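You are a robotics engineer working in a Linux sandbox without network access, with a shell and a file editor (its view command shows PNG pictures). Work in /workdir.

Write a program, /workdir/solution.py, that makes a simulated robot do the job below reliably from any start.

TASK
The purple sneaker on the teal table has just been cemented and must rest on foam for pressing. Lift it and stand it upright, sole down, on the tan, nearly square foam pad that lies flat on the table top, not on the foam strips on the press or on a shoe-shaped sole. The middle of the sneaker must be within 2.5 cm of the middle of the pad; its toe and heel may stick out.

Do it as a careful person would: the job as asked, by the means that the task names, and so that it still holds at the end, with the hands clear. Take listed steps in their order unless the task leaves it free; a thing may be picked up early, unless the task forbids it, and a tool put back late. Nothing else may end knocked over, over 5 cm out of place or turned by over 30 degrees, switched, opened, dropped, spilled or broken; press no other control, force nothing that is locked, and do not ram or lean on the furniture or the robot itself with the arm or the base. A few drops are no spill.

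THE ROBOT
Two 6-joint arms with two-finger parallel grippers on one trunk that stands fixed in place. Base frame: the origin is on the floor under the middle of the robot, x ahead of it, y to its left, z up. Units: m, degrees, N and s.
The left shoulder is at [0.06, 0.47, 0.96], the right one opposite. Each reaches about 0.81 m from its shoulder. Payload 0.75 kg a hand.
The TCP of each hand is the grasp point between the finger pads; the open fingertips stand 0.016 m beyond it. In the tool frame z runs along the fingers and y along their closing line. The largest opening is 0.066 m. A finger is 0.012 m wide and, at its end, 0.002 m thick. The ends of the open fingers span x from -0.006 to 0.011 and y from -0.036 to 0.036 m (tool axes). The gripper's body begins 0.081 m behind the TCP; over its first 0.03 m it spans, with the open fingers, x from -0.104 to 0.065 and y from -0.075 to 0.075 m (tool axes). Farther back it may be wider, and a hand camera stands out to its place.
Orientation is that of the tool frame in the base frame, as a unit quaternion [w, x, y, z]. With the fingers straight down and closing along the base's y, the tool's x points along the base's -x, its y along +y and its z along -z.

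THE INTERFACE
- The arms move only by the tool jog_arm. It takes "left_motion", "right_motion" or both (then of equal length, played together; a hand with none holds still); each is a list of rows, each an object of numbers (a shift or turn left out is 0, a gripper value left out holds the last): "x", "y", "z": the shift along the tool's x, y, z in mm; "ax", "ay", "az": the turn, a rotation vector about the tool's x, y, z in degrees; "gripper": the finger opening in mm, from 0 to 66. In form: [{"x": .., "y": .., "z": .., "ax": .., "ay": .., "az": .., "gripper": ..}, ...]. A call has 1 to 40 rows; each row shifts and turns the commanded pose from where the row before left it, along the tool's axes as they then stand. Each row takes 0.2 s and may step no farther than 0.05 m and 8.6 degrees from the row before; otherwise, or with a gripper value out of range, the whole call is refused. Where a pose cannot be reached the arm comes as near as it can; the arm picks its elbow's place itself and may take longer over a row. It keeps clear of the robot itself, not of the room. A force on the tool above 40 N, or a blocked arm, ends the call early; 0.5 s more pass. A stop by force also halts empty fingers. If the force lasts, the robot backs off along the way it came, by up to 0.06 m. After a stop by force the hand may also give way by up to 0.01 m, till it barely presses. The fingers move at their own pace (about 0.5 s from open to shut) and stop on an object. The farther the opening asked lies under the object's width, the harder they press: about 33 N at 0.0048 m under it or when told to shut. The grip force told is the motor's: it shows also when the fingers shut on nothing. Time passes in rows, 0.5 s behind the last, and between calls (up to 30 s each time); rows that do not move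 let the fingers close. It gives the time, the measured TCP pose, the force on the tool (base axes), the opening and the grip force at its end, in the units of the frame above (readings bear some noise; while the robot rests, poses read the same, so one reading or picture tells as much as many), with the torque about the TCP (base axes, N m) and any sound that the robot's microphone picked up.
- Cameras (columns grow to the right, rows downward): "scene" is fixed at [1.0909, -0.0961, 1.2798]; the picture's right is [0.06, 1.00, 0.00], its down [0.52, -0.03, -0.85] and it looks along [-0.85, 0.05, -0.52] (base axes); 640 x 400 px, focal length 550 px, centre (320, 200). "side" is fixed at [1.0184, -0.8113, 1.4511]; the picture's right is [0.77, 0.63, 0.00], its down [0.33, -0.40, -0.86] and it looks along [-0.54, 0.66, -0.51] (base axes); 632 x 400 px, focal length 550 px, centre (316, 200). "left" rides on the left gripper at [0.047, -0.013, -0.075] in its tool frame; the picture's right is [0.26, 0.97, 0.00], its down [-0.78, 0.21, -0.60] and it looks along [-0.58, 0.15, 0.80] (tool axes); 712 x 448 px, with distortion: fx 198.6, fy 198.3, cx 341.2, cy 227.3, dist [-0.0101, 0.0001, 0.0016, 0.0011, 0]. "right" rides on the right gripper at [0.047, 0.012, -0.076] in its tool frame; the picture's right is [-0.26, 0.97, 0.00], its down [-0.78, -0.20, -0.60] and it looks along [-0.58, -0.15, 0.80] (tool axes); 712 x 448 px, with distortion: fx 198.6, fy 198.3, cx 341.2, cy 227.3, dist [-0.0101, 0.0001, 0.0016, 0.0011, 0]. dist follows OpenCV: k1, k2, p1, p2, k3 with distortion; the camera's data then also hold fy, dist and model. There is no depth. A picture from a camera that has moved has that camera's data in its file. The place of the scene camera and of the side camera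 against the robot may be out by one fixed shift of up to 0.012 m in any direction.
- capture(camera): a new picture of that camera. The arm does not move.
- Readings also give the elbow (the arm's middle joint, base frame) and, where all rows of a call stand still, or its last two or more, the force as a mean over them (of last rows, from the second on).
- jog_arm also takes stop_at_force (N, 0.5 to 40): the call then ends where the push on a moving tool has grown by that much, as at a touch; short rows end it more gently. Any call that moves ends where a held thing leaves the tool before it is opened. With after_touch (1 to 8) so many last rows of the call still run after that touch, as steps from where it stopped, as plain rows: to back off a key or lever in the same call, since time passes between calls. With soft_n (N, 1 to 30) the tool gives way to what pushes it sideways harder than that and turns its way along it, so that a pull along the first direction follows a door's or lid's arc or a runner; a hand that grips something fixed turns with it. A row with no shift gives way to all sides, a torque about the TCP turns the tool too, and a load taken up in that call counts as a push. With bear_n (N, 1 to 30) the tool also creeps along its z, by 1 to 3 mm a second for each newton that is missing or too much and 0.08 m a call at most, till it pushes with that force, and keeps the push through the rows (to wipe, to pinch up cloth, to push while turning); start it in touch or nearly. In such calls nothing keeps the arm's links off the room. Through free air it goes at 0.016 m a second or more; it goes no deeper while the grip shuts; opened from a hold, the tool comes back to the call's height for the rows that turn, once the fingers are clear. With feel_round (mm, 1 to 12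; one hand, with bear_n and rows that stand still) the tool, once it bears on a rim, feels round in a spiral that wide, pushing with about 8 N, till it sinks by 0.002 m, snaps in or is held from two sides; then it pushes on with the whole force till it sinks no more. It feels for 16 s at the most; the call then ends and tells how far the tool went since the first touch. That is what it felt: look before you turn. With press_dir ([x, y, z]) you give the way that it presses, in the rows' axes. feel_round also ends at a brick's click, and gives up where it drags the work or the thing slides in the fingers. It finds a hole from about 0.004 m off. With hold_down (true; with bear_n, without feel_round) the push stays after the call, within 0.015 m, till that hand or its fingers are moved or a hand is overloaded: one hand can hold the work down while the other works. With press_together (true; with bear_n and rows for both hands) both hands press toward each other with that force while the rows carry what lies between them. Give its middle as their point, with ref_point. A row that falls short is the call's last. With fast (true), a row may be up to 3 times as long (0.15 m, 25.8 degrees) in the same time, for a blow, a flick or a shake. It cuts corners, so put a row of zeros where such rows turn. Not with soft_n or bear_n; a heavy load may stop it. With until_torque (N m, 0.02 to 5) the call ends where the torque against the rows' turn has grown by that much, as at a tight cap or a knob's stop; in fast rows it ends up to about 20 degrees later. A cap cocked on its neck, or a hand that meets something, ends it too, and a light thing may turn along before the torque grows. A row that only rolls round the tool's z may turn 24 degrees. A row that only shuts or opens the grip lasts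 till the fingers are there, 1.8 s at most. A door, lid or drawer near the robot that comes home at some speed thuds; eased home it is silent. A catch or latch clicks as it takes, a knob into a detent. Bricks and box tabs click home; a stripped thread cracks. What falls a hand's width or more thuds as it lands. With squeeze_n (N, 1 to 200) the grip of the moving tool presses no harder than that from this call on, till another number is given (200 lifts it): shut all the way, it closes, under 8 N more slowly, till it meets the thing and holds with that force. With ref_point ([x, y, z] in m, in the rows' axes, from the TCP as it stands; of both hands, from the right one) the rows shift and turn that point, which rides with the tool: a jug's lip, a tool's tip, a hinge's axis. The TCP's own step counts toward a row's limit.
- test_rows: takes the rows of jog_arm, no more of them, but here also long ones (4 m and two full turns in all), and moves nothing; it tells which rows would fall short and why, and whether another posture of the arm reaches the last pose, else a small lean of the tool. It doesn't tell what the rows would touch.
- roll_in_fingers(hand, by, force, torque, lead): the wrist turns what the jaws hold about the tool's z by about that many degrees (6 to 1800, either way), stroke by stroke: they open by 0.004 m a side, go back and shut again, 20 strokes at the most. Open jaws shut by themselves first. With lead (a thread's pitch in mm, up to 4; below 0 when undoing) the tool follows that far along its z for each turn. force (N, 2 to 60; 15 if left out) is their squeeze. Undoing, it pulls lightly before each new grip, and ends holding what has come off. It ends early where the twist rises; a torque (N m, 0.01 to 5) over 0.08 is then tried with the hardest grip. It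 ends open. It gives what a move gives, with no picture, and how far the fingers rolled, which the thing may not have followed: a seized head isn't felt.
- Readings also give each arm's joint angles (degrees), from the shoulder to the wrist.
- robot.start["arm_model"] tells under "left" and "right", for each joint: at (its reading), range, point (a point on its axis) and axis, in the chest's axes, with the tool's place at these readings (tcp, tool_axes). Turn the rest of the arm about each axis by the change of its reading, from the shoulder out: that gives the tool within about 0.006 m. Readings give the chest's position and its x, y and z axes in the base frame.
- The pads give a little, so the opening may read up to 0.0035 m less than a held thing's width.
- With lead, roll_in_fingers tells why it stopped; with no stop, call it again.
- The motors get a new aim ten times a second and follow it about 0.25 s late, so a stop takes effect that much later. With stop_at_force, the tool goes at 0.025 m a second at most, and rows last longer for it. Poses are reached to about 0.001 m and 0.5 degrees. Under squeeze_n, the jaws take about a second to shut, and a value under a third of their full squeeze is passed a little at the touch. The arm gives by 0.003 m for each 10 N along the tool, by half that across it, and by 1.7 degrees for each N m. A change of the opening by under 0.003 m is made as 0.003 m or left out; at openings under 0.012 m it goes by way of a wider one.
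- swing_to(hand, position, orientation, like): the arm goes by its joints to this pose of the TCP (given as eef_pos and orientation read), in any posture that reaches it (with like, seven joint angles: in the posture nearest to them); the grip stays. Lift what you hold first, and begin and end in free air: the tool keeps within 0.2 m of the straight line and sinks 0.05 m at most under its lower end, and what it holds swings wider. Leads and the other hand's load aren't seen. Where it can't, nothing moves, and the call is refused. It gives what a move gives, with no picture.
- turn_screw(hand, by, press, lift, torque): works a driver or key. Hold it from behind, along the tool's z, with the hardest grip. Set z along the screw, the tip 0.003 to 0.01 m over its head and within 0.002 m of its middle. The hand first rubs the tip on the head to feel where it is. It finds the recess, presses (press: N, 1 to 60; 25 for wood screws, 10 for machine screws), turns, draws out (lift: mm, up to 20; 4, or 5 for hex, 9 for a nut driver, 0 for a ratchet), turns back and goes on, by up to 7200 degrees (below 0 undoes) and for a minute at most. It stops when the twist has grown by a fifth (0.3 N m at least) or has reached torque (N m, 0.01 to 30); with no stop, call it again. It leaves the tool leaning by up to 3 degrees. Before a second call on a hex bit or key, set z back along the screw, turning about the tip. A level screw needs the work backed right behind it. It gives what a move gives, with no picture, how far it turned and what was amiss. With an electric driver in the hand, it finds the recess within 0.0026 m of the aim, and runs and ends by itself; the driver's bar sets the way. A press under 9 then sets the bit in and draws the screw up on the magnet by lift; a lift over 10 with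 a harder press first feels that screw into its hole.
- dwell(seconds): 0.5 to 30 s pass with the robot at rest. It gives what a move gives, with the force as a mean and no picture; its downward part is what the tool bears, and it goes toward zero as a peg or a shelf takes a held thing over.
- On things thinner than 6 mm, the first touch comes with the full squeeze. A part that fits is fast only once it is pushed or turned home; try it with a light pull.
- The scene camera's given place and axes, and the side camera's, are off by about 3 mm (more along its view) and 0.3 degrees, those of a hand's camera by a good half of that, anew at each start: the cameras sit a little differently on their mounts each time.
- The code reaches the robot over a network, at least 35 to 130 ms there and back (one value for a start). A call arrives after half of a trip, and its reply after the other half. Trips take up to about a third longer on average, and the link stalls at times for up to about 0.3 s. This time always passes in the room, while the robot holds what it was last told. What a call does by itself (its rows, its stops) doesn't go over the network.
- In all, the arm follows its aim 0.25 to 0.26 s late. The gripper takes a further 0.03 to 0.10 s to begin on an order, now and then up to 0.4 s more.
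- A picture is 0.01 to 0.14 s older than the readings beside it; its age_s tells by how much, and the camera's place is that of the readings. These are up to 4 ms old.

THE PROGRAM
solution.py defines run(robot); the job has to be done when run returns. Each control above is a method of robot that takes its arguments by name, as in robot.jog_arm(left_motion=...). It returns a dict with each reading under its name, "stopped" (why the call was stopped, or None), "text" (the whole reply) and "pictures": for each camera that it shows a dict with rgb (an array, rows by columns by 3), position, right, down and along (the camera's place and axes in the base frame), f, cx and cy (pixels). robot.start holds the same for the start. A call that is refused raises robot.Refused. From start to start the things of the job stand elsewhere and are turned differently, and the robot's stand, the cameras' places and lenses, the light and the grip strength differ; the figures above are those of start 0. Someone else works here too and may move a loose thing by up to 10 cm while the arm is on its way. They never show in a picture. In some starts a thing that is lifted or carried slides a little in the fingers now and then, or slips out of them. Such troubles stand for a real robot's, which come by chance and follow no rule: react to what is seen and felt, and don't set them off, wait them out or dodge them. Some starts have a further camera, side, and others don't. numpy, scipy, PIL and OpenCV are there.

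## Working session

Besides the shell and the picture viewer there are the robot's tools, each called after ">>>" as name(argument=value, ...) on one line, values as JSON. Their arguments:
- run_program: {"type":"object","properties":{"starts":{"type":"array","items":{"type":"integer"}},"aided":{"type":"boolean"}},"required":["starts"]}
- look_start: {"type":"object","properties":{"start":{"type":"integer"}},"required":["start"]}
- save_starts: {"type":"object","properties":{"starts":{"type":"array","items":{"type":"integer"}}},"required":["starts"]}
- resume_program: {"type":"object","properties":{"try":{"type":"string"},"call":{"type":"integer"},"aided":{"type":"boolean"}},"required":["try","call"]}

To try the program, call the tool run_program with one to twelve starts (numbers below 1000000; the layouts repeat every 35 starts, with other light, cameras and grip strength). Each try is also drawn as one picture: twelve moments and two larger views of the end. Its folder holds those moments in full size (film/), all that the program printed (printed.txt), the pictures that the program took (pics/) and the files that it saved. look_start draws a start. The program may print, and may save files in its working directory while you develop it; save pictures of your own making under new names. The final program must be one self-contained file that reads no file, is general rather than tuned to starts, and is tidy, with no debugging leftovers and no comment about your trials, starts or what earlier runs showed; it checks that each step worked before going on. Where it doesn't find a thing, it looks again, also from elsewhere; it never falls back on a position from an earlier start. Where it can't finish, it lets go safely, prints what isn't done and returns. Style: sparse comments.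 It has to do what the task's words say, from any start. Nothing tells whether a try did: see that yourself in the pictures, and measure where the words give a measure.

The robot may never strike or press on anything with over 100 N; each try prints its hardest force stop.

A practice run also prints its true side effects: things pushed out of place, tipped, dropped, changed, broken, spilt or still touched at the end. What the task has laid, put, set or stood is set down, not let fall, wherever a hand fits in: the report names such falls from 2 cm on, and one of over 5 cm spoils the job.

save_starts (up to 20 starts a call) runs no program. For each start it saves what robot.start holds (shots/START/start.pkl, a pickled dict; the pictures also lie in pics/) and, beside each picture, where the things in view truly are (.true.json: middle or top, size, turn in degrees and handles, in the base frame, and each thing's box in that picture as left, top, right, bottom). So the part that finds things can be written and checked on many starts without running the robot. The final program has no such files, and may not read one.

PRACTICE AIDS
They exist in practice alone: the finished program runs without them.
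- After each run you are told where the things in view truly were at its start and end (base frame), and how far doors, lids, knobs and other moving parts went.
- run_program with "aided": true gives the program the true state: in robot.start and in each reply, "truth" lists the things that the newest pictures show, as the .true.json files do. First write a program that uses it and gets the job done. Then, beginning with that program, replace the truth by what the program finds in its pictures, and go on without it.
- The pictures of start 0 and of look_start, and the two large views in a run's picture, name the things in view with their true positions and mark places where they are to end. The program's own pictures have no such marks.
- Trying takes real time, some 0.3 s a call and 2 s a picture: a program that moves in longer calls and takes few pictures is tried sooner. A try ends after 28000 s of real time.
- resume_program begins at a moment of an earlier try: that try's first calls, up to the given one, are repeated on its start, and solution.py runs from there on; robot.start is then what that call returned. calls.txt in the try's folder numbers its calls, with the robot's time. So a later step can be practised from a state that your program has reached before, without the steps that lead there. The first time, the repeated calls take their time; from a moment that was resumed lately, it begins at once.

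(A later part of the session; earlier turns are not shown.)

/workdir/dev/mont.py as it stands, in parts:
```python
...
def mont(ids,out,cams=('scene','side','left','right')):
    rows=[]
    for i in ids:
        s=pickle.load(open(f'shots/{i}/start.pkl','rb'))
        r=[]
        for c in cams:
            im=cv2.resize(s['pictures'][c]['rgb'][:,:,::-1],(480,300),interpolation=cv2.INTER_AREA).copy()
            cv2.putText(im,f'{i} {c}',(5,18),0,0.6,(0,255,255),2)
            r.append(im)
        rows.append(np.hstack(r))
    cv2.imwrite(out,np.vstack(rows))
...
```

View /workdir/dev/m0.png

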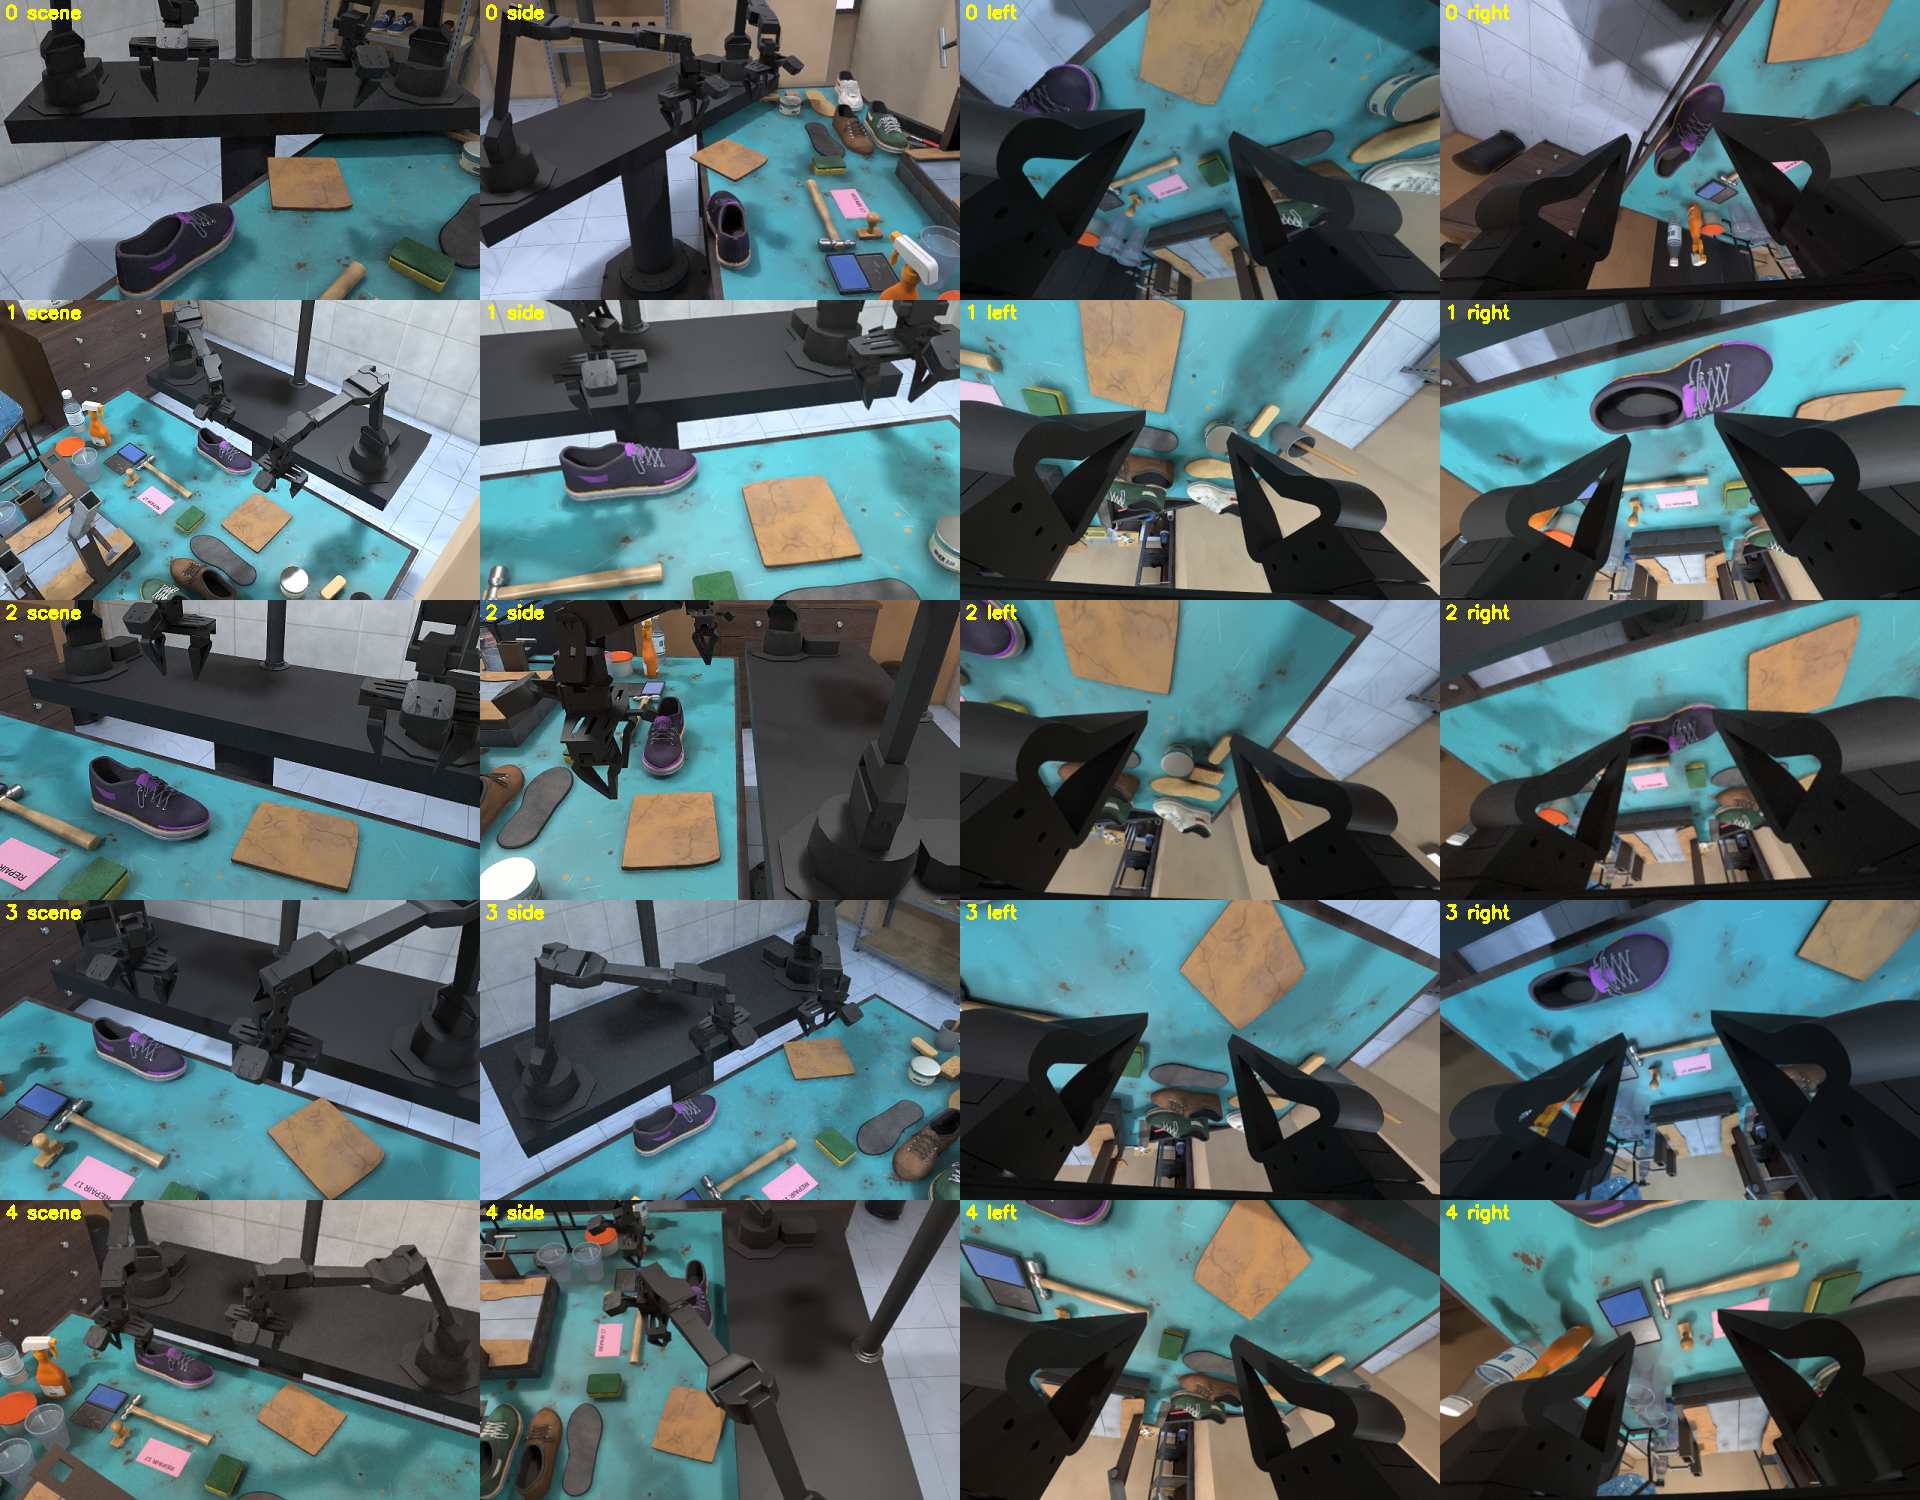

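View /workdir/dev/m1.png

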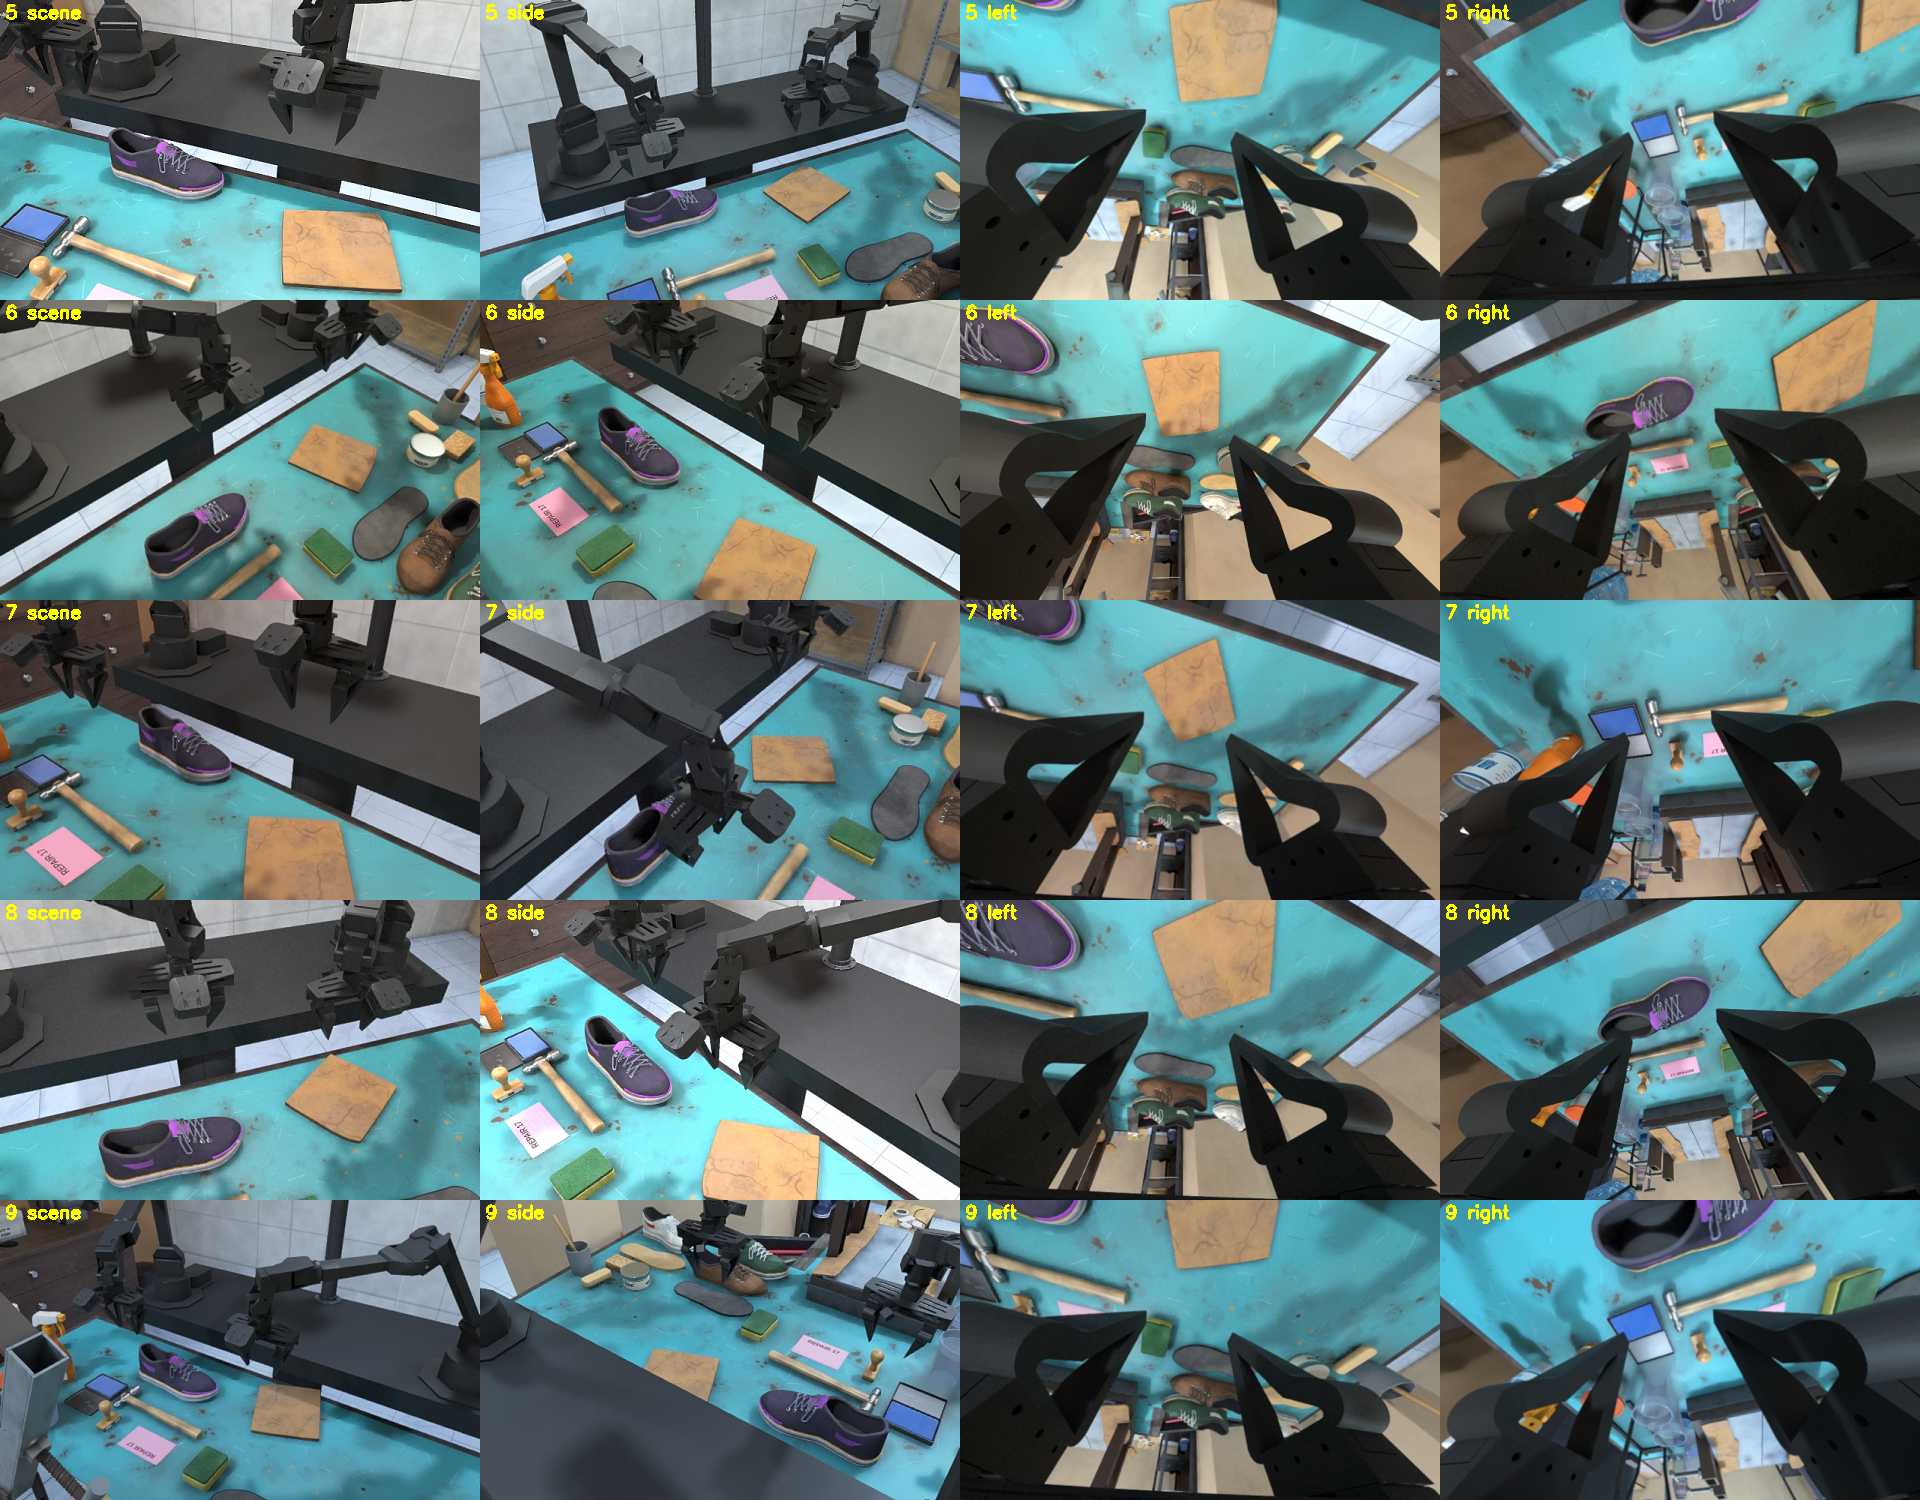

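```bash
cd /workdir; cat > dev/crops.py <<'E'
import pickle, json, sys, numpy as np, cv2
tiles=[]
for i in range(35):
    s=pickle.load(open(f'shots/{i}/start.pkl','rb'))
    for c in s['pictures']:
        for t in json.load(open(f'shots/{i}/pics/000_{c}.true.json'))['things']:
            if 'purple' in t['name'] and 'box' in t:
                l,tp,r,b=t['box']
                im=s['pictures'][c]['rgb'][:,:,::-1]
                H,W=im.shape[:2]
                if l>2 and tp>2 and r<W-2 and b<H-2: tiles.append((max(r-l,b-tp),i,c,im[max(tp-8,0):b+8,max(l-8,0):r+8]))
tiles.sort(key=lambda t:-t[0])
out=[]
for _,i,c,im in tiles[:20]:
    k=min(460/im.shape[1],300/im.shape[0])
    im=cv2.resize(im,None,fx=k,fy=k,interpolation=cv2.INTER_CUBIC)
    T=np.zeros((300,460,3),np.uint8); T[:im.shape[0],:im.shape[1]]=im[:300,:460]
    T=(255*(T/255.)**0.75).astype(np.uint8)
    cv2.putText(T,f'{i} {c}',(5,18),0,0.6,(0,255,255),2)
    out.append(T)
cv2.imwrite('dev/crops.png',np.vstack([np.hstack(out[4*k:4*k+4]) for k in range(5)]))
E
python3 dev/crops.py
```

```text
(no output)
```

View /workdir/dev/crops.png

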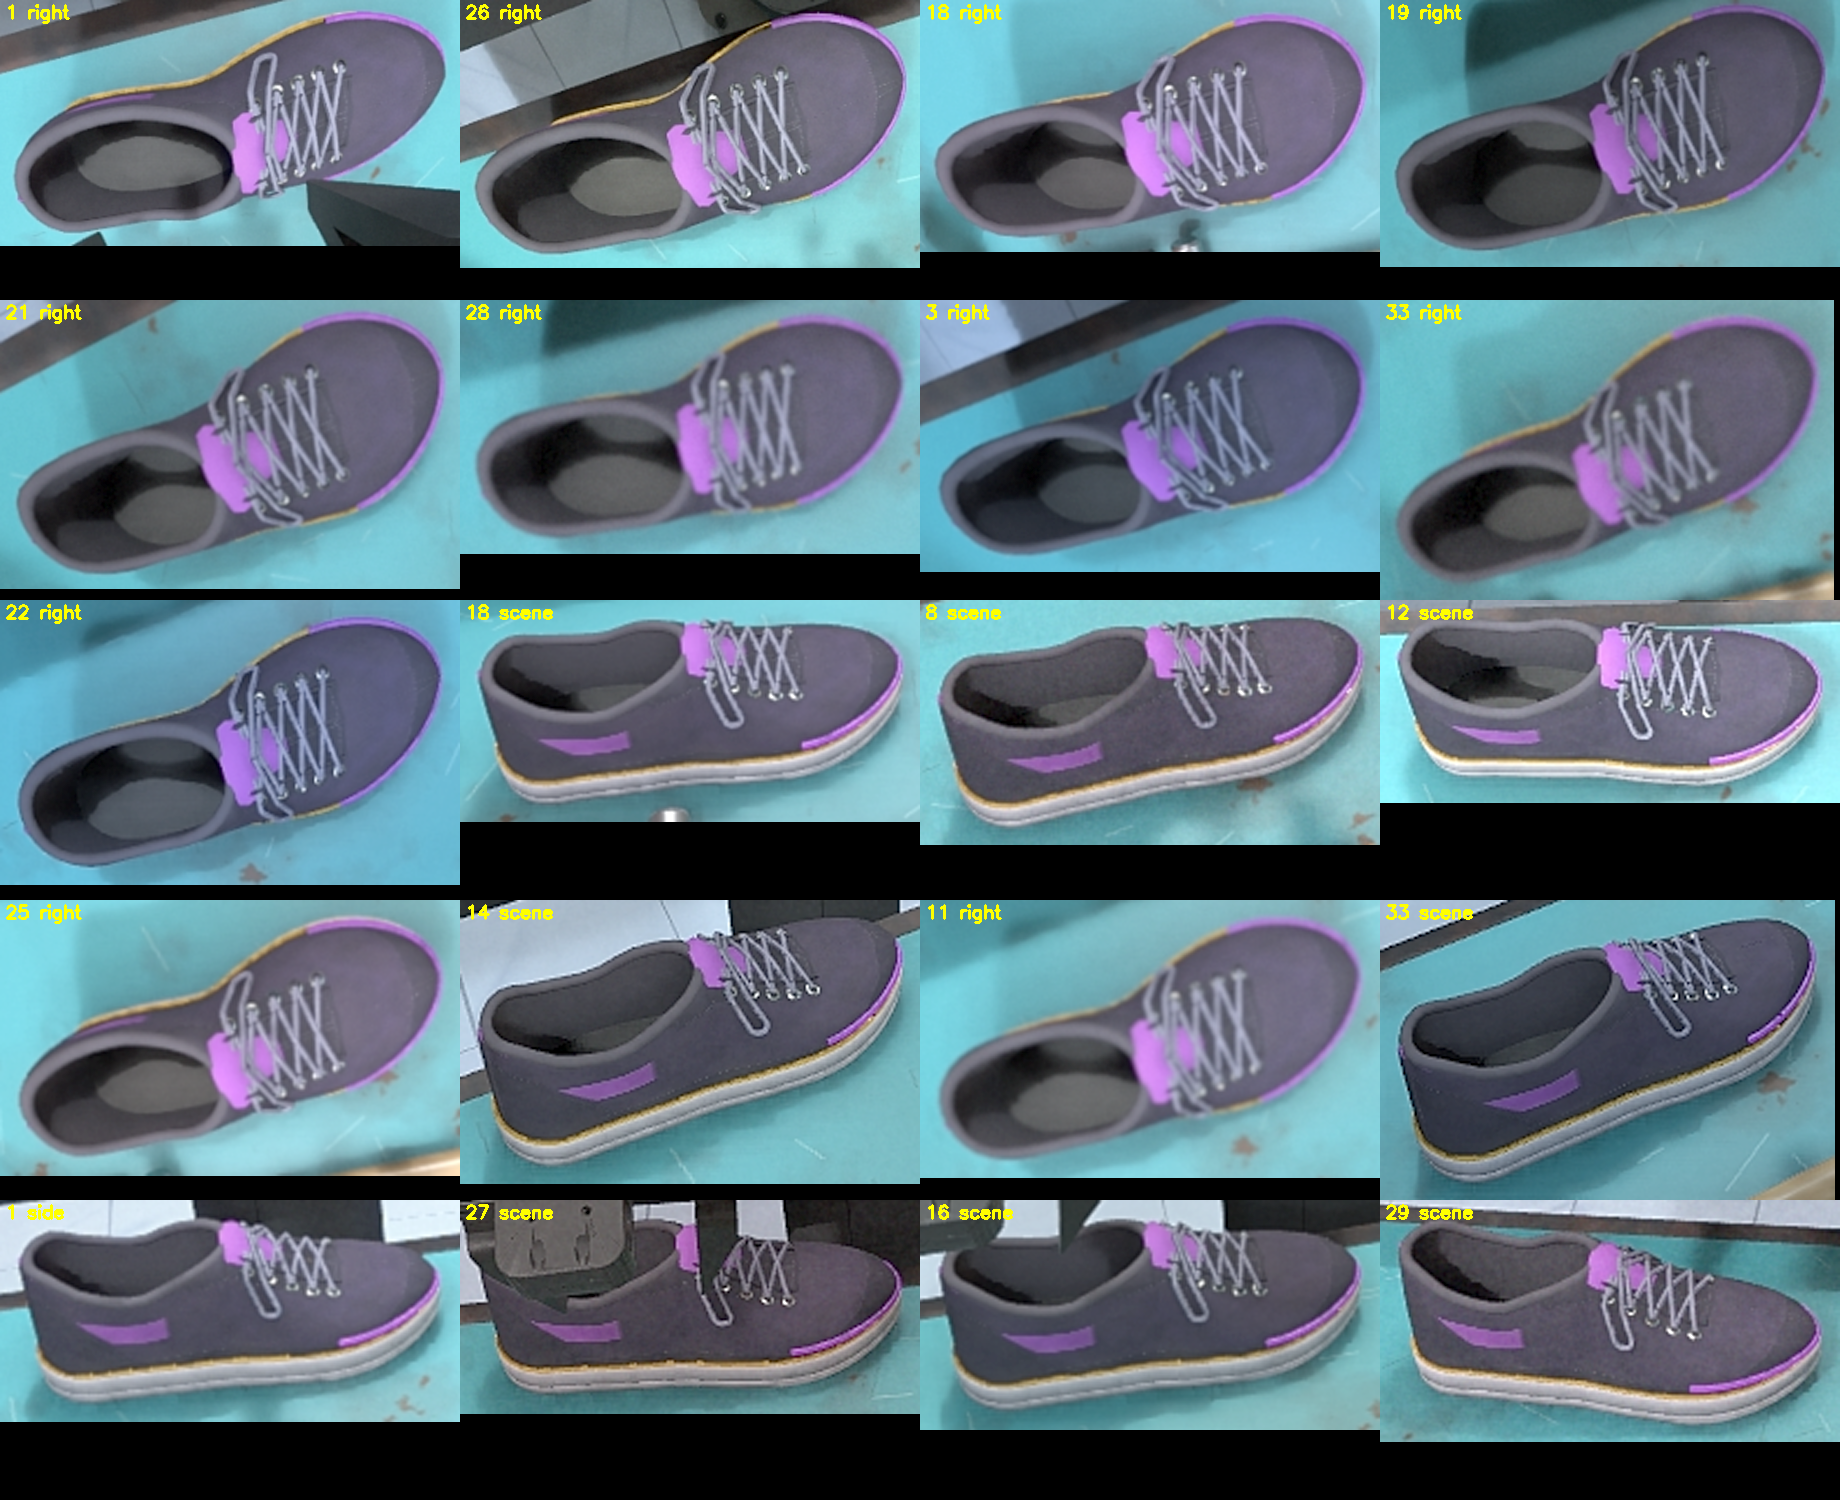

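```bash
cd /workdir; cat > dev/base.py <<'E'
import numpy as np, cv2, pickle, time
from scipy.spatial.transform import Rotation as Rot

def quatR(q): return Rot.from_quat([q[1],q[2],q[3],q[0]]).as_matrix()
def Rz(a): return Rot.from_euler('z',a,degrees=True).as_matrix()
def Ry(a): return Rot.from_euler('y',a,degrees=True).as_matrix()
def Rx(a): return Rot.from_euler('x',a,degrees=True).as_matrix()
DOWN=np.diag([-1.,1,-1])
def tool(yaw,pitch=0,roll=0):
    # pitch>0: fingers point forward (along yaw)
    return Rz(yaw)@Rx(roll)@Ry(-pitch)@DOWN

class Bot:
    def __init__(s,robot):
        s.r=robot; s.st=dict(robot.start); s.log=[]
    def up(s,rep):
        s.st.update({k:v for k,v in rep.items()}); return rep
    def pose(s,h): return np.array(s.st[h+'_eef_pos']),quatR(s.st[h+'_orientation'])
    def rows(s,h,way,step=0.03,turn=7.0,grip=None):
        p,R=s.pose(h); rows=[]
        for (p1,R1) in way:
            p1=np.array(p1,float)
            rv=Rot.from_matrix(R.T@R1).as_rotvec(degrees=True)
            n=int(max(1,np.ceil(np.linalg.norm(p1-p)/step),np.ceil(np.linalg.norm(rv)/turn)))
            d=(p1-p)/n; dR=Rot.from_rotvec(rv/n,degrees=True).as_matrix()
            for i in range(n):
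                t=R.T@d*1000
                row=dict(x=t[0],y=t[1],z=t[2],ax=rv[0]/n,ay=rv[1]/n,az=rv[2]/n)
                if grip is not None: row['gripper']=grip
                rows.append({k:float(v) for k,v in row.items()}); R=R@dR
            p=p1
        return rows
    def go(s,h,way,step=0.03,turn=7.0,grip=None,**kw):
        rows=s.rows(h,way,step,turn,grip)
        for i in range(0,len(rows),40):
            rep=s.up(s.r.jog_arm(**{h+'_motion':rows[i:i+40]},**kw))
            if rep['stopped']: break
        p,R=s.pose(h)
        print(h,'t',s.st['time'],'pos',p,'err mm',np.round((p-way[-1][0])*1000,1),'deg',round(Rot.from_matrix(R.T@way[-1][1]).magnitude()*57.3,1),'F',s.st[h+'_ft_force'],'T',s.st[h+'_wrist_torque'],'w',s.st[h+'_gripper_width'],s.st[h+'_grasp_force'],'stopped',rep['stopped'],list(rep.get('pictures',{})))
        return rep
    def grip(s,h,mm,n=1,**kw):
        rep=s.up(s.r.jog_arm(**{h+'_motion':[{'gripper':mm}]*n},**kw))
        print(h,'grip',s.st[h+'_gripper_width'],s.st[h+'_grasp_force'],'F',s.st[h+'_ft_force'],'T',s.st[h+'_wrist_torque'],'pos',s.st[h+'_eef_pos'],rep['stopped'])
        return rep
    def cap(s,c):
        rep=s.r.capture(camera=c); s.up(rep)
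        s.log.append((c,rep['pictures'][c],rep.get('truth'),{k:v for k,v in s.st.items() if k not in('pictures','truth','arm_model')}))
        return rep
    def save(s): pickle.dump(s.log,open('log.pkl','wb'))
def thing(truth,name):
    if isinstance(truth,dict): truth=truth.get('things',truth)
    for t in truth:
        if name in t['name']: return t
E
cat dev/base.py > solution.py; cat >> solution.py <<'E'

def run(robot):
    b=Bot(robot)
    print(type(robot.start['truth']), robot.start['truth'])
    sn=thing(robot.start['truth'],'purple'); c=np.array(sn['centre'])
    h='right'
    rep=b.go('left',[([0.33,0.42,1.05],tool(0))])
    print(rep['text']); print(rep.keys())
    cam=robot.start['pictures'][h]; p,R=b.pose(h); off=R.T@(cam['position']-p)
    views=[(0,0,0,0.25),(0,0,0,0.18),(0,20,0,0.2),(0,-20,0,0.22),(0,0,25,0.22),(0,0,-25,0.22),(45,0,0,0.22),(45,30,0,0.22),(90,0,0,0.25),(90,30,0,0.24),(90,55,0,0.26),(60,50,0,0.25),(90,-25,0,0.25),(-30,0,0,0.22),(-30,-30,0,0.22),(0,-40,0,0.22),(0,-55,0,0.22),(0,0,0,0.22)]
    for yaw,pitch,roll,d in views:
        R=tool(yaw,pitch,roll)
        look=R@np.array([-0.15,0,1.]); look/=np.linalg.norm(look)
        pc=c+[0,0,0.02]-look*d
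        pt=pc-R@off
        pt[2]=max(pt[2],0.86)
        b.go(h,[(pt,R)],step=0.04,turn=8)
        b.cap(h)
    b.save()
E
```

```text
(no output)
```

>>> run_program(starts=[8], aided=true)

```text
start 8: the program ran to its end; ended at 36 s after 37 calls; force stops 0; side effects: none; picture: runs/003_start8/film.png
truly, at the start (base frame, m): freshly cemented purple sneaker middle [0.381, -0.152, 0.759], turned 90.0 degrees; foam pad middle [0.346, 0.228, 0.716], turned 34.0 degrees; sponge middle [0.6, 0.025, 0.726]; black rubber sole middle [0.644, 0.21, 0.714], turned -90.0 degrees; hammer middle [0.515, -0.19, 0.724], turned -92.0 degrees; tin lid middle [0.58, 0.45, 0.76], turned -100.0 degrees; index card middle [0.608, -0.15, 0.711], turned -90.0 degrees; cement tin middle [0.58, 0.45, 0.736], turned -100.0 degrees; rubber stamp middle [0.605, -0.285, 0.749], turned -180.0 degrees; brown soleless shoe middle [0.751, 0.22, 0.75], turned -89.0 degrees
truly, at the end (base frame, m): freshly cemented purple sneaker middle [0.381, -0.152, 0.759], turned 90.0 degrees; foam pad middle [0.346, 0.228, 0.716], turned 34.0 degrees; hammer middle [0.515, -0.19, 0.724], turned -92.0 degrees; index card middle [0.608, -0.15, 0.711], turned -90.0 degrees; rubber stamp middle [0.605, -0.285, 0.749], turned -180.0 degrees; ink pad middle [0.54, -0.405, 0.718], turned -90.0 degrees; sponge middle [0.6, 0.025, 0.726]; tin lid middle [0.58, 0.45, 0.76], turned -100.0 degrees; nail brush middle [0.515, 0.555, 0.727], turned 170.0 degrees; plastic cup middle [0.685, -0.435, 0.77], turned 90.0 degrees; brush pot middle [0.54, 0.65, 0.755], turned 90.0 degrees; small spray bottle middle [0.535, -0.55, 0.822], turned -70.0 degrees
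truly, parts that move: small spray bottle trigger turns from 0 (shut) to 20 (open) degrees: -0 at the start, -0 to -0 on the way, -0 at the end
os [ 0.4021 -0.1621  0.9011] err mm [ 1.2  1.4 18.7] deg 2.2 F [1.7, 2.0, 5.3] T [-0.21, 0.22, 0.01] w 0.0659 0.0 stopped None []
right t 6.2 pos [ 0.3538 -0.1634  0.8841] err mm [ -1.    0.1 -16.4] deg 2.1 F [10.6, 13.2, -3.2] T [-0.23, 0.17, -0.11] w 0.0659 0.1 stopped None []
right t 8.0 pos [ 0.4406 -0.1638  0.9197] err mm [-2.4 -0.3 11.2] deg 1.9 F [-18.4, -13.5, -4.0] T [0.0, -0.23, -0.01] w 0.0659 0.0 stopped None []
right t 9.6 pos [ 0.3978 -0.2231  0.8941] err mm [ 2.9 -0.2 -9.6] deg 2.3 F [13.3, 7.1, -3.3] T [-0.12, 0.17, 0.12] w 0.0659 0.0 stopped None []
right t 11.8 pos [ 0.3961 -0.1032  0.9238] err mm [ 1.2 -1.1 10.4] deg 1.8 F [-16.1, -21.1, -3.9] T [0.21, -0.04, 0.1] w 0.0659 0.1 stopped None []
right t 14.0 pos [ 0.3982 -0.148   0.9097] err mm [ -0.8   2.3 -12.2] deg 2.1 F [14.7, 14.9, -0.1] T [-0.27, 0.18, -0.03] w 0.0659 0.0 stopped None []
right t 15.6 pos [ 0.3479 -0.2027  0.9155] err mm [ 0.7 -0.5  5.7] deg 0.8 F [9.3, 10.0, -2.2] T [-0.16, 0.15, 0.04] w 0.0659 0.0 stopped None []
right t 17.8 pos [ 0.3909 -0.1468  0.9603] err mm [-1.6 -4.3  8.7] deg 1.9 F [-12.1, -11.9, -3.9] T [0.21, -0.09, -0.04] w 0.0659 0.1 stopped None []
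right t 19.6 pos [ 0.3935 -0.2195  0.9163] err mm [ 1.   4.4 -9.1] deg 2.0 F [14.6, 6.7, -2.1] T [-0.1, 0.3, 0.18] w 0.0659 0.1 stopped None []
right t 21.1 pos [ 0.3954 -0.2957  0.8996] err mm [2.9 1.2 9.4] deg 2.5 F [2.7, 0.4, 4.4] T [-0.29, -0.08, -0.13] w 0.0659 0.1 stopped None []
right t 22.9 pos [ 0.3277 -0.2677  0.8925] err mm [-0.2 -0.7 -4.7] deg 1.4 F [13.0, 2.4, -5.9] T [0.18, 0.02, 0.32] w 0.0659 0.0 stopped None []
right t 25.9 pos [ 0.3922 -0.0728  0.9384] err mm [-0.3 -2.3  7. ] deg 1.0 F [-9.6, -15.8, -0.8] T [0.24, -0.08, 0.06] w 0.0659 0.0 stopped None []
right t 29.9 pos [ 0.3865 -0.167   0.9076] err mm [ -0.8   2.  -14.3] deg 2.2 F [13.8, 13.2, -0.9] T [-0.22, 0.2, 0.04] w 0.0659 0.1 stopped None []
right t 31.5 pos [ 0.4475 -0.2059  0.9106] err mm [-0.1 -2.1 14.8] deg 2.0 F [-18.3, -9.1, -2.2] T [-0.05, -0.28, -0.11] w 0.0659 0.0 stopped None []
right t 33.2 pos [ 0.4754 -0.1756  0.8855] err mm [ -8.2 -12.1   6. ] deg 10.3 F [-9.4, -4.3, 2.4] T [0.08, -0.31, -0.11] w 0.0659 0.1 stopped None []
right t 34.2 pos [ 0.4746 -0.1751  0.885 ] err mm [-31.5 -11.6  25. ] deg 20.1 F [-8.3, -3.9, 1.9] T [0.05, -0.32, -0.15] w 0.0659 0.1 stopped None []
right t 36.0 pos [ 0.3932 -0.1631  0.9102] err mm [ -1.7   0.4 -11.7] deg 1.8 F [14.3, 12.9, -0.6] T [-0.14, 0.23, -0.03] w 0.0659 0.1 stopped None []
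```

```bash
cd /workdir; ls runs/003_start8 runs/003_start8/pics | head -40; head -c 6000 runs/003_start8/printed.txt; head -8 runs/003_start8/calls.txt | cut -c1-400
```

```text
runs/003_start8:
calls.txt
film
film.png
log.pkl
pics
printed.txt
solution.py

runs/003_start8/pics:
000_left.json
000_left.png
000_right.json
000_right.png
000_scene.json
000_scene.png
000_side.json
000_side.png
003_right.json
003_right.png
005_right.json
005_right.png
008_right.json
008_right.png
010_right.json
010_right.png
012_right.json
012_right.png
015_right.json
015_right.png
017_right.json
017_right.png
019_right.json
019_right.png
022_right.json
022_right.png
024_right.json
024_right.png
026_right.json
026_right.png
<class 'list'> [{'name': 'freshly cemented purple sneaker', 'centre': [0.381, -0.152, 0.759], 'size': [0.269, 0.101, 0.098], 'yaw': 90.0, 'tilt': 0, 'foot_top_z': [0.71, 0.808]}, {'name': 'foam pad', 'centre': [0.346, 0.228, 0.716], 'size': [0.178, 0.207, 0.012], 'yaw': 34.0, 'tilt': 0, 'foot_top_z': [0.71, 0.722]}, {'name': 'sponge', 'centre': [0.6, 0.025, 0.726], 'corners': [[0.555, 0.055, 0.739], [0.555, -0.005, 0.713], [0.645, -0.005, 0.713], [0.645, 0.055, 0.713]], 'top_z': 0.742}, {'name': 'black rubber sole', 'centre': [0.644, 0.21, 0.714], 'size': [0.266, 0.1, 0.008], 'yaw': -90.0, 'tilt': 0, 'foot_top_z': [0.71, 0.718]}, {'name': 'hammer', 'centre': [0.515, -0.19, 0.724], 'size': [0.279, 0.095, 0.028], 'yaw': -92.0, 'tilt': 0, 'foot_top_z': [0.71, 0.738], 'handles': [[0.518, -0.127, 0.721]]}, {'name': 'tin lid', 'centre': [0.58, 0.45, 0.76], 'size': [0.089, 0.087, 0.011], 'yaw': -100.0, 'tilt': 0, 'foot_top_z': [0.754, 0.765]}, {'name': 'index card', 'centre': [0.608, -0.15, 0.711], 'size': [0.127, 0.076, 0.002], 'yaw': -90.0, 'tilt': 0, 'foot_top_z': [0.71, 0.712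]}, {'name': 'cement tin', 'centre': [0.58, 0.45, 0.736], 'size': [0.08, 0.08, 0.052], 'yaw': -100.0, 'tilt': 0, 'foot_top_z': [0.71, 0.762]}, {'name': 'rubber stamp', 'centre': [0.605, -0.285, 0.749], 'size': [0.062, 0.032, 0.078], 'yaw': -180.0, 'tilt': 0, 'foot_top_z': [0.71, 0.788], 'handles': [[0.605, -0.285, 0.771]]}, {'name': 'brown soleless shoe', 'centre': [0.751, 0.22, 0.75], 'size': [0.261, 0.096, 0.079], 'yaw': -89.0, 'tilt': 0, 'foot_top_z': [0.71, 0.789]}]
left t 2.4 pos [0.333  0.4183 1.0495] err mm [ 3.  -1.7 -0.5] deg 0.7 F [11.0, -3.1, 3.0] T [0.06, -0.32, 0.03] w 0.0659 0.1 stopped None []
time: 2.4
left_eef_pos: [0.333, 0.4183, 1.0495]
left_orientation: [-0.004, -0.001, 1.0, -0.004]
left_ft_force: [11.0, -3.1, 3.0]
left_wrist_torque: [0.06, -0.32, 0.03]
left_gripper_width: 0.0659
left_grasp_force: 0.1
left_joint angles: [10.4, -15.0, 0.0, 108.1, 0.5, 87.4, 10.5]
left_elbow: [0.0401, 0.4741, 1.2652]
right_eef_pos: [0.3403, -0.098, 0.9911]
right_orientation: [-0.002, -0.001, 1.0, -0.005]
right_ft_force: [6.4, 6.9, 4.6]
right_wrist_torque: [-0.22, 0.22, -0.02]
right_gripper_width: 0.0659
right_grasp_force: 0.0
right_joint angles: [53.0, 22.3, 0.0, 72.2, -0.1, 86.1, 52.9]
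right_elbow: [0.162, -0.3351, 1.215]
left joints allow a turn about the tool's z of: [180.0, -160.0]
chest position: [0.0001, 0.0, 0.9599]
chest axes: [[1.0, 0.0, 0.0], [0.0, 1.0, 0.0], [0.0, 0.0, 1.0]]
dict_keys(['stopped', 'text', 'time', 'left_eef_pos', 'left_orientation', 'left_ft_force', 'left_wrist_torque', 'left_gripper_width', 'left_grasp_force', 'left_joint angles', 'left_elbow', 'right_eef_pos', 'right_orientation', 'right_ft_force', 'right_wrist_torque', 'right_gripper_width', 'right_grasp_force', 'right_joint angles', 'right_elbow', "left joints allow a turn about the tool's z of", 'chest position', 'chest axes', 'truth', 'pictures'])
right t 3.7 pos [ 0.3899 -0.1645  0.9435] err mm [-0.6 -1.  -8.1] deg 1.5 F [15.2, 13.4, 0.5] T [-0.28, 0.19, 0.01] w 0.0659 0.0 stopped None []
right t 4.8 pos [ 0.4021 -0.1621  0.9011] err mm [ 1.2  1.4 18.7] deg 2.2 F [1.7, 2.0, 5.3] T [-0.21, 0.22, 0.01] w 0.0659 0.0 stopped None []
right t 6.2 pos [ 0.3538 -0.1634  0.8841] err mm [ -1.    0.1 -16.4] deg 2.1 F [10.6, 13.2, -3.2] T [-0.23, 0.17, -0.11] w 0.0659 0.1 stopped None []
right t 8.0 pos [ 0.4406 -0.1638  0.9197] err mm [-2.4 -0.3 11.2] deg 1.9 F [-18.4, -13.5, -4.0] T [0.0, -0.23, -0.01] w 0.0659 0.0 stopped None []
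right t 9.6 pos [ 0.3978 -0.2231  0.8941] err mm [ 2.9 -0.2 -9.6] deg 2.3 F [13.3, 7.1, -3.3] T [-0.12, 0.17, 0.12] w 0.0659 0.0 stopped None []
right t 11.8 pos [ 0.3961 -0.1032  0.9238] err mm [ 1.2 -1.1 10.4] deg 1.8 F [-16.1, -21.1, -3.9] T [0.21, -0.04, 0.1] w 0.0659 0.1 stopped None []
right t 14.0 pos [ 0.3982 -0.148   0.9097] err mm [ -0.8   2.3 -12.2] deg 2.1 F [14.7, 14.9, -0.1] T [-0.27, 0.18, -0.03] w 0.0659 0.0 stopped None []
right t 15.6 pos [ 0.3479 -0.2027  0.9155] err mm [ 0.7 -0.5  5.7] deg 0.8 F [9.3, 10.0, -2.2] T [-0.16, 0.15, 0.04] w 0.0659 0.0 stopped None []
right t 17.8 pos [ 0.3909 -0.1468  0.9603] err mm [-1.6 -4.3  8.7] deg 1.9 F [-12.1, -11.9, -3.9] T [0.21, -0.09, -0.04] w 0.0659 0.1 stopped None []
right t 19.6 pos [ 0.3935 -0.2195  0.9163] err mm [ 1.   4.4 -9.1] deg 2.0 F [14.6, 6.7, -2.1] T [-0.1, 0.3, 0.18] w 0.0659 0.1 stopped None []
right t 21.1 pos [ 0.3954 -0.2957  0.8996] err mm [2.9 1.2 9.4] deg 2.5 F [2.7, 0.4, 4.4] T [-0.29, -0.08, -0.13] w 0.0659 0.1 stopped None []
right t 22.9 pos [ 0.3277 -0.2677  0.8925] err mm [-0.2 -0.7 -4.7] deg 1.4 F [13.0, 2.4, -5.9] T [0.18, 0.02, 0.32] w 0.0659 0.0 stopped None []
right t 25.9 pos [ 0.3922 -0.0728  0.9384] err mm [-0.3 -2.3  7. ] deg 1.0 F [-9.6, -15.8, -0.8] T [0.24, -0.08, 0.06] w 0.0659 0.0 stopped None []
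right t 29.9 pos [ 0.3865 -0.167   0.9076] err mm [ -0.8   2.  -14.3] deg 2.2 F [13.8, 13.2, -0.9] T [-0.22, 0.2, 0.04] w 0.0659 0.1 stopped None []
right t 31.5 pos [ 0.4475 -0.2059  0.9106] err mm [-0.1 -2.1 14.8] deg 2.0 F [-18.3, -9.1, -2.2] T [-0.05, -0.28, -0.11] w 0.0659 0.0 stopped None []
right t 33.2 pos [ 0.4754 -0.1756  0.8855] err mm [ -8.2 -12.1   6. ] deg 10.3 F [-9.4, -4.3, 2.4] T [0.08, -0.31, -0.11] w 0.0659 0.1 stopped None []
right t 34.2 pos [ 0.4746 -0.1751  0.885 ] err mm [-31.5 -11.6  25. ] deg 20.1 F [-8.3, -3.9, 1.9] T [0.05, -0.32, -0.15] w 0.0659 0.1 stopped None []
right t 36.0 pos [ 0.3932 -0.1631  0.9102] err mm [ -1.7   0.4 -11.7] deg 1.8 F [14.3, 12.9, -0.6] T [-0.14, 0.23, -0.03] w 0.0659 0.1 stopped None []
1 2.4 s jog_arm
2 3.7 s jog_arm
3 3.8 s capture
4 4.8 s jog_arm
5 5.0 s capture
6 6.2 s jog_arm
7 6.4 s capture
8 8.0 s jog_arm
```

View /workdir/runs/003_start8/film.png

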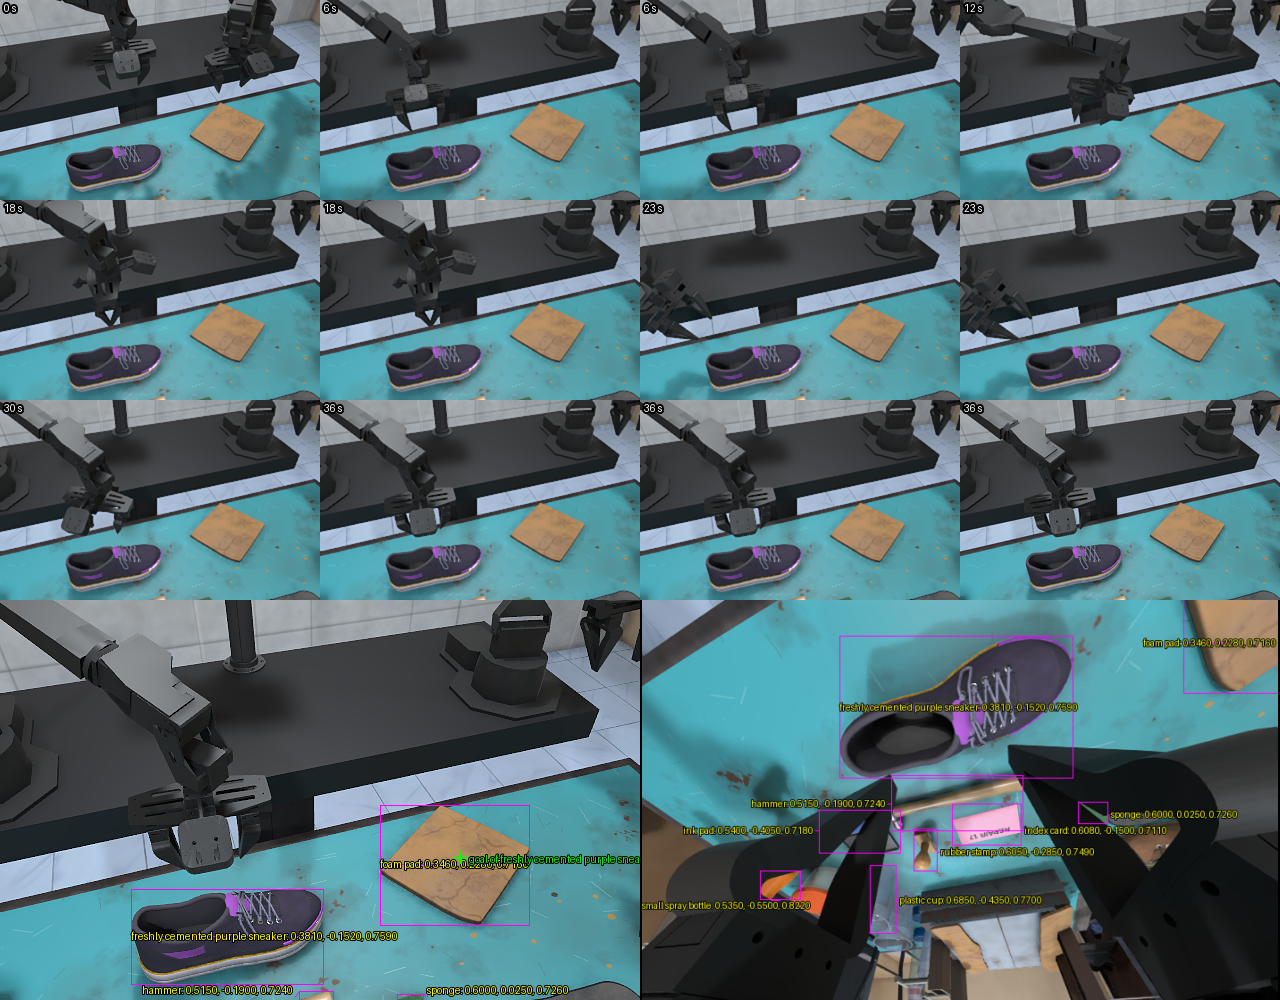

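```bash
cd /workdir; cat dev/base.py > solution.py; cat >> solution.py <<'E'

def run(robot):
    b=Bot(robot); h='right'
    def show(tag):
        p,R=b.pose(h)
        print(tag,b.st['time'],np.round((p-p0)*1000,1),np.round(Rot.from_matrix(R@R0.T).as_rotvec(degrees=True),1),b.st[h+'_ft_force'],b.st[h+'_wrist_torque'],b.st.get('stopped'))
    p0,R0=b.pose(h)
    def jog(rows,**kw): b.up(robot.jog_arm(right_motion=rows,**kw))
    def dw(t): b.up(robot.dwell(seconds=t))
    show('start'); dw(0.5); show('dwell'); dw(1); show('dwell')
    jog([{'z':30.}]*3); show('down90')
    for i in range(4): dw(0.5); show(' dwell')
    jog([{'z':-30.}]*3); show('up90')
    for i in range(3): jog([{}]*2); show(' zero')
    jog([{'z':30.}]*3+[{}]*3); show('down90+3zero')
    jog([{'z':-30.}]*3); show('up90')
    jog([{'z':30.}]*3); show('down90')
    jog([{'z':-30.}]*3); show('up90')
    jog([{'z':10.}]*9); show('down90 slow')
    dw(1); show(' dwell')
    jog([{'z':-10.}]*9); show('up90 slow')
    dw(1); show(' dwell')
    jog([{'z':5.}]*10,stop_at_force=5); show('down50 stop5')
    jog([{'z':5.}]*4,stop_at_force=2); show('down20 stop2')
    dw(1); show(' dwell')
    jog([{'z':-5.}]*14); show('up70')
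    dw(1); show(' dwell')
    for k in range(3): jog([{'y':2.}]); show('y2')
    for k in range(3): jog([{'z':2.}]); show('z2')
    for k in range(3): jog([{'z':-2.}]); show('z-2')
    for k in range(3): jog([{'x':-2.}]); show('x-2')
    dw(3); show(' dwell')
    print(robot.test_rows(right_motion=[{'y':200.},{'y':200.},{'y':200.}]))
E
```

```text
(no output)
```

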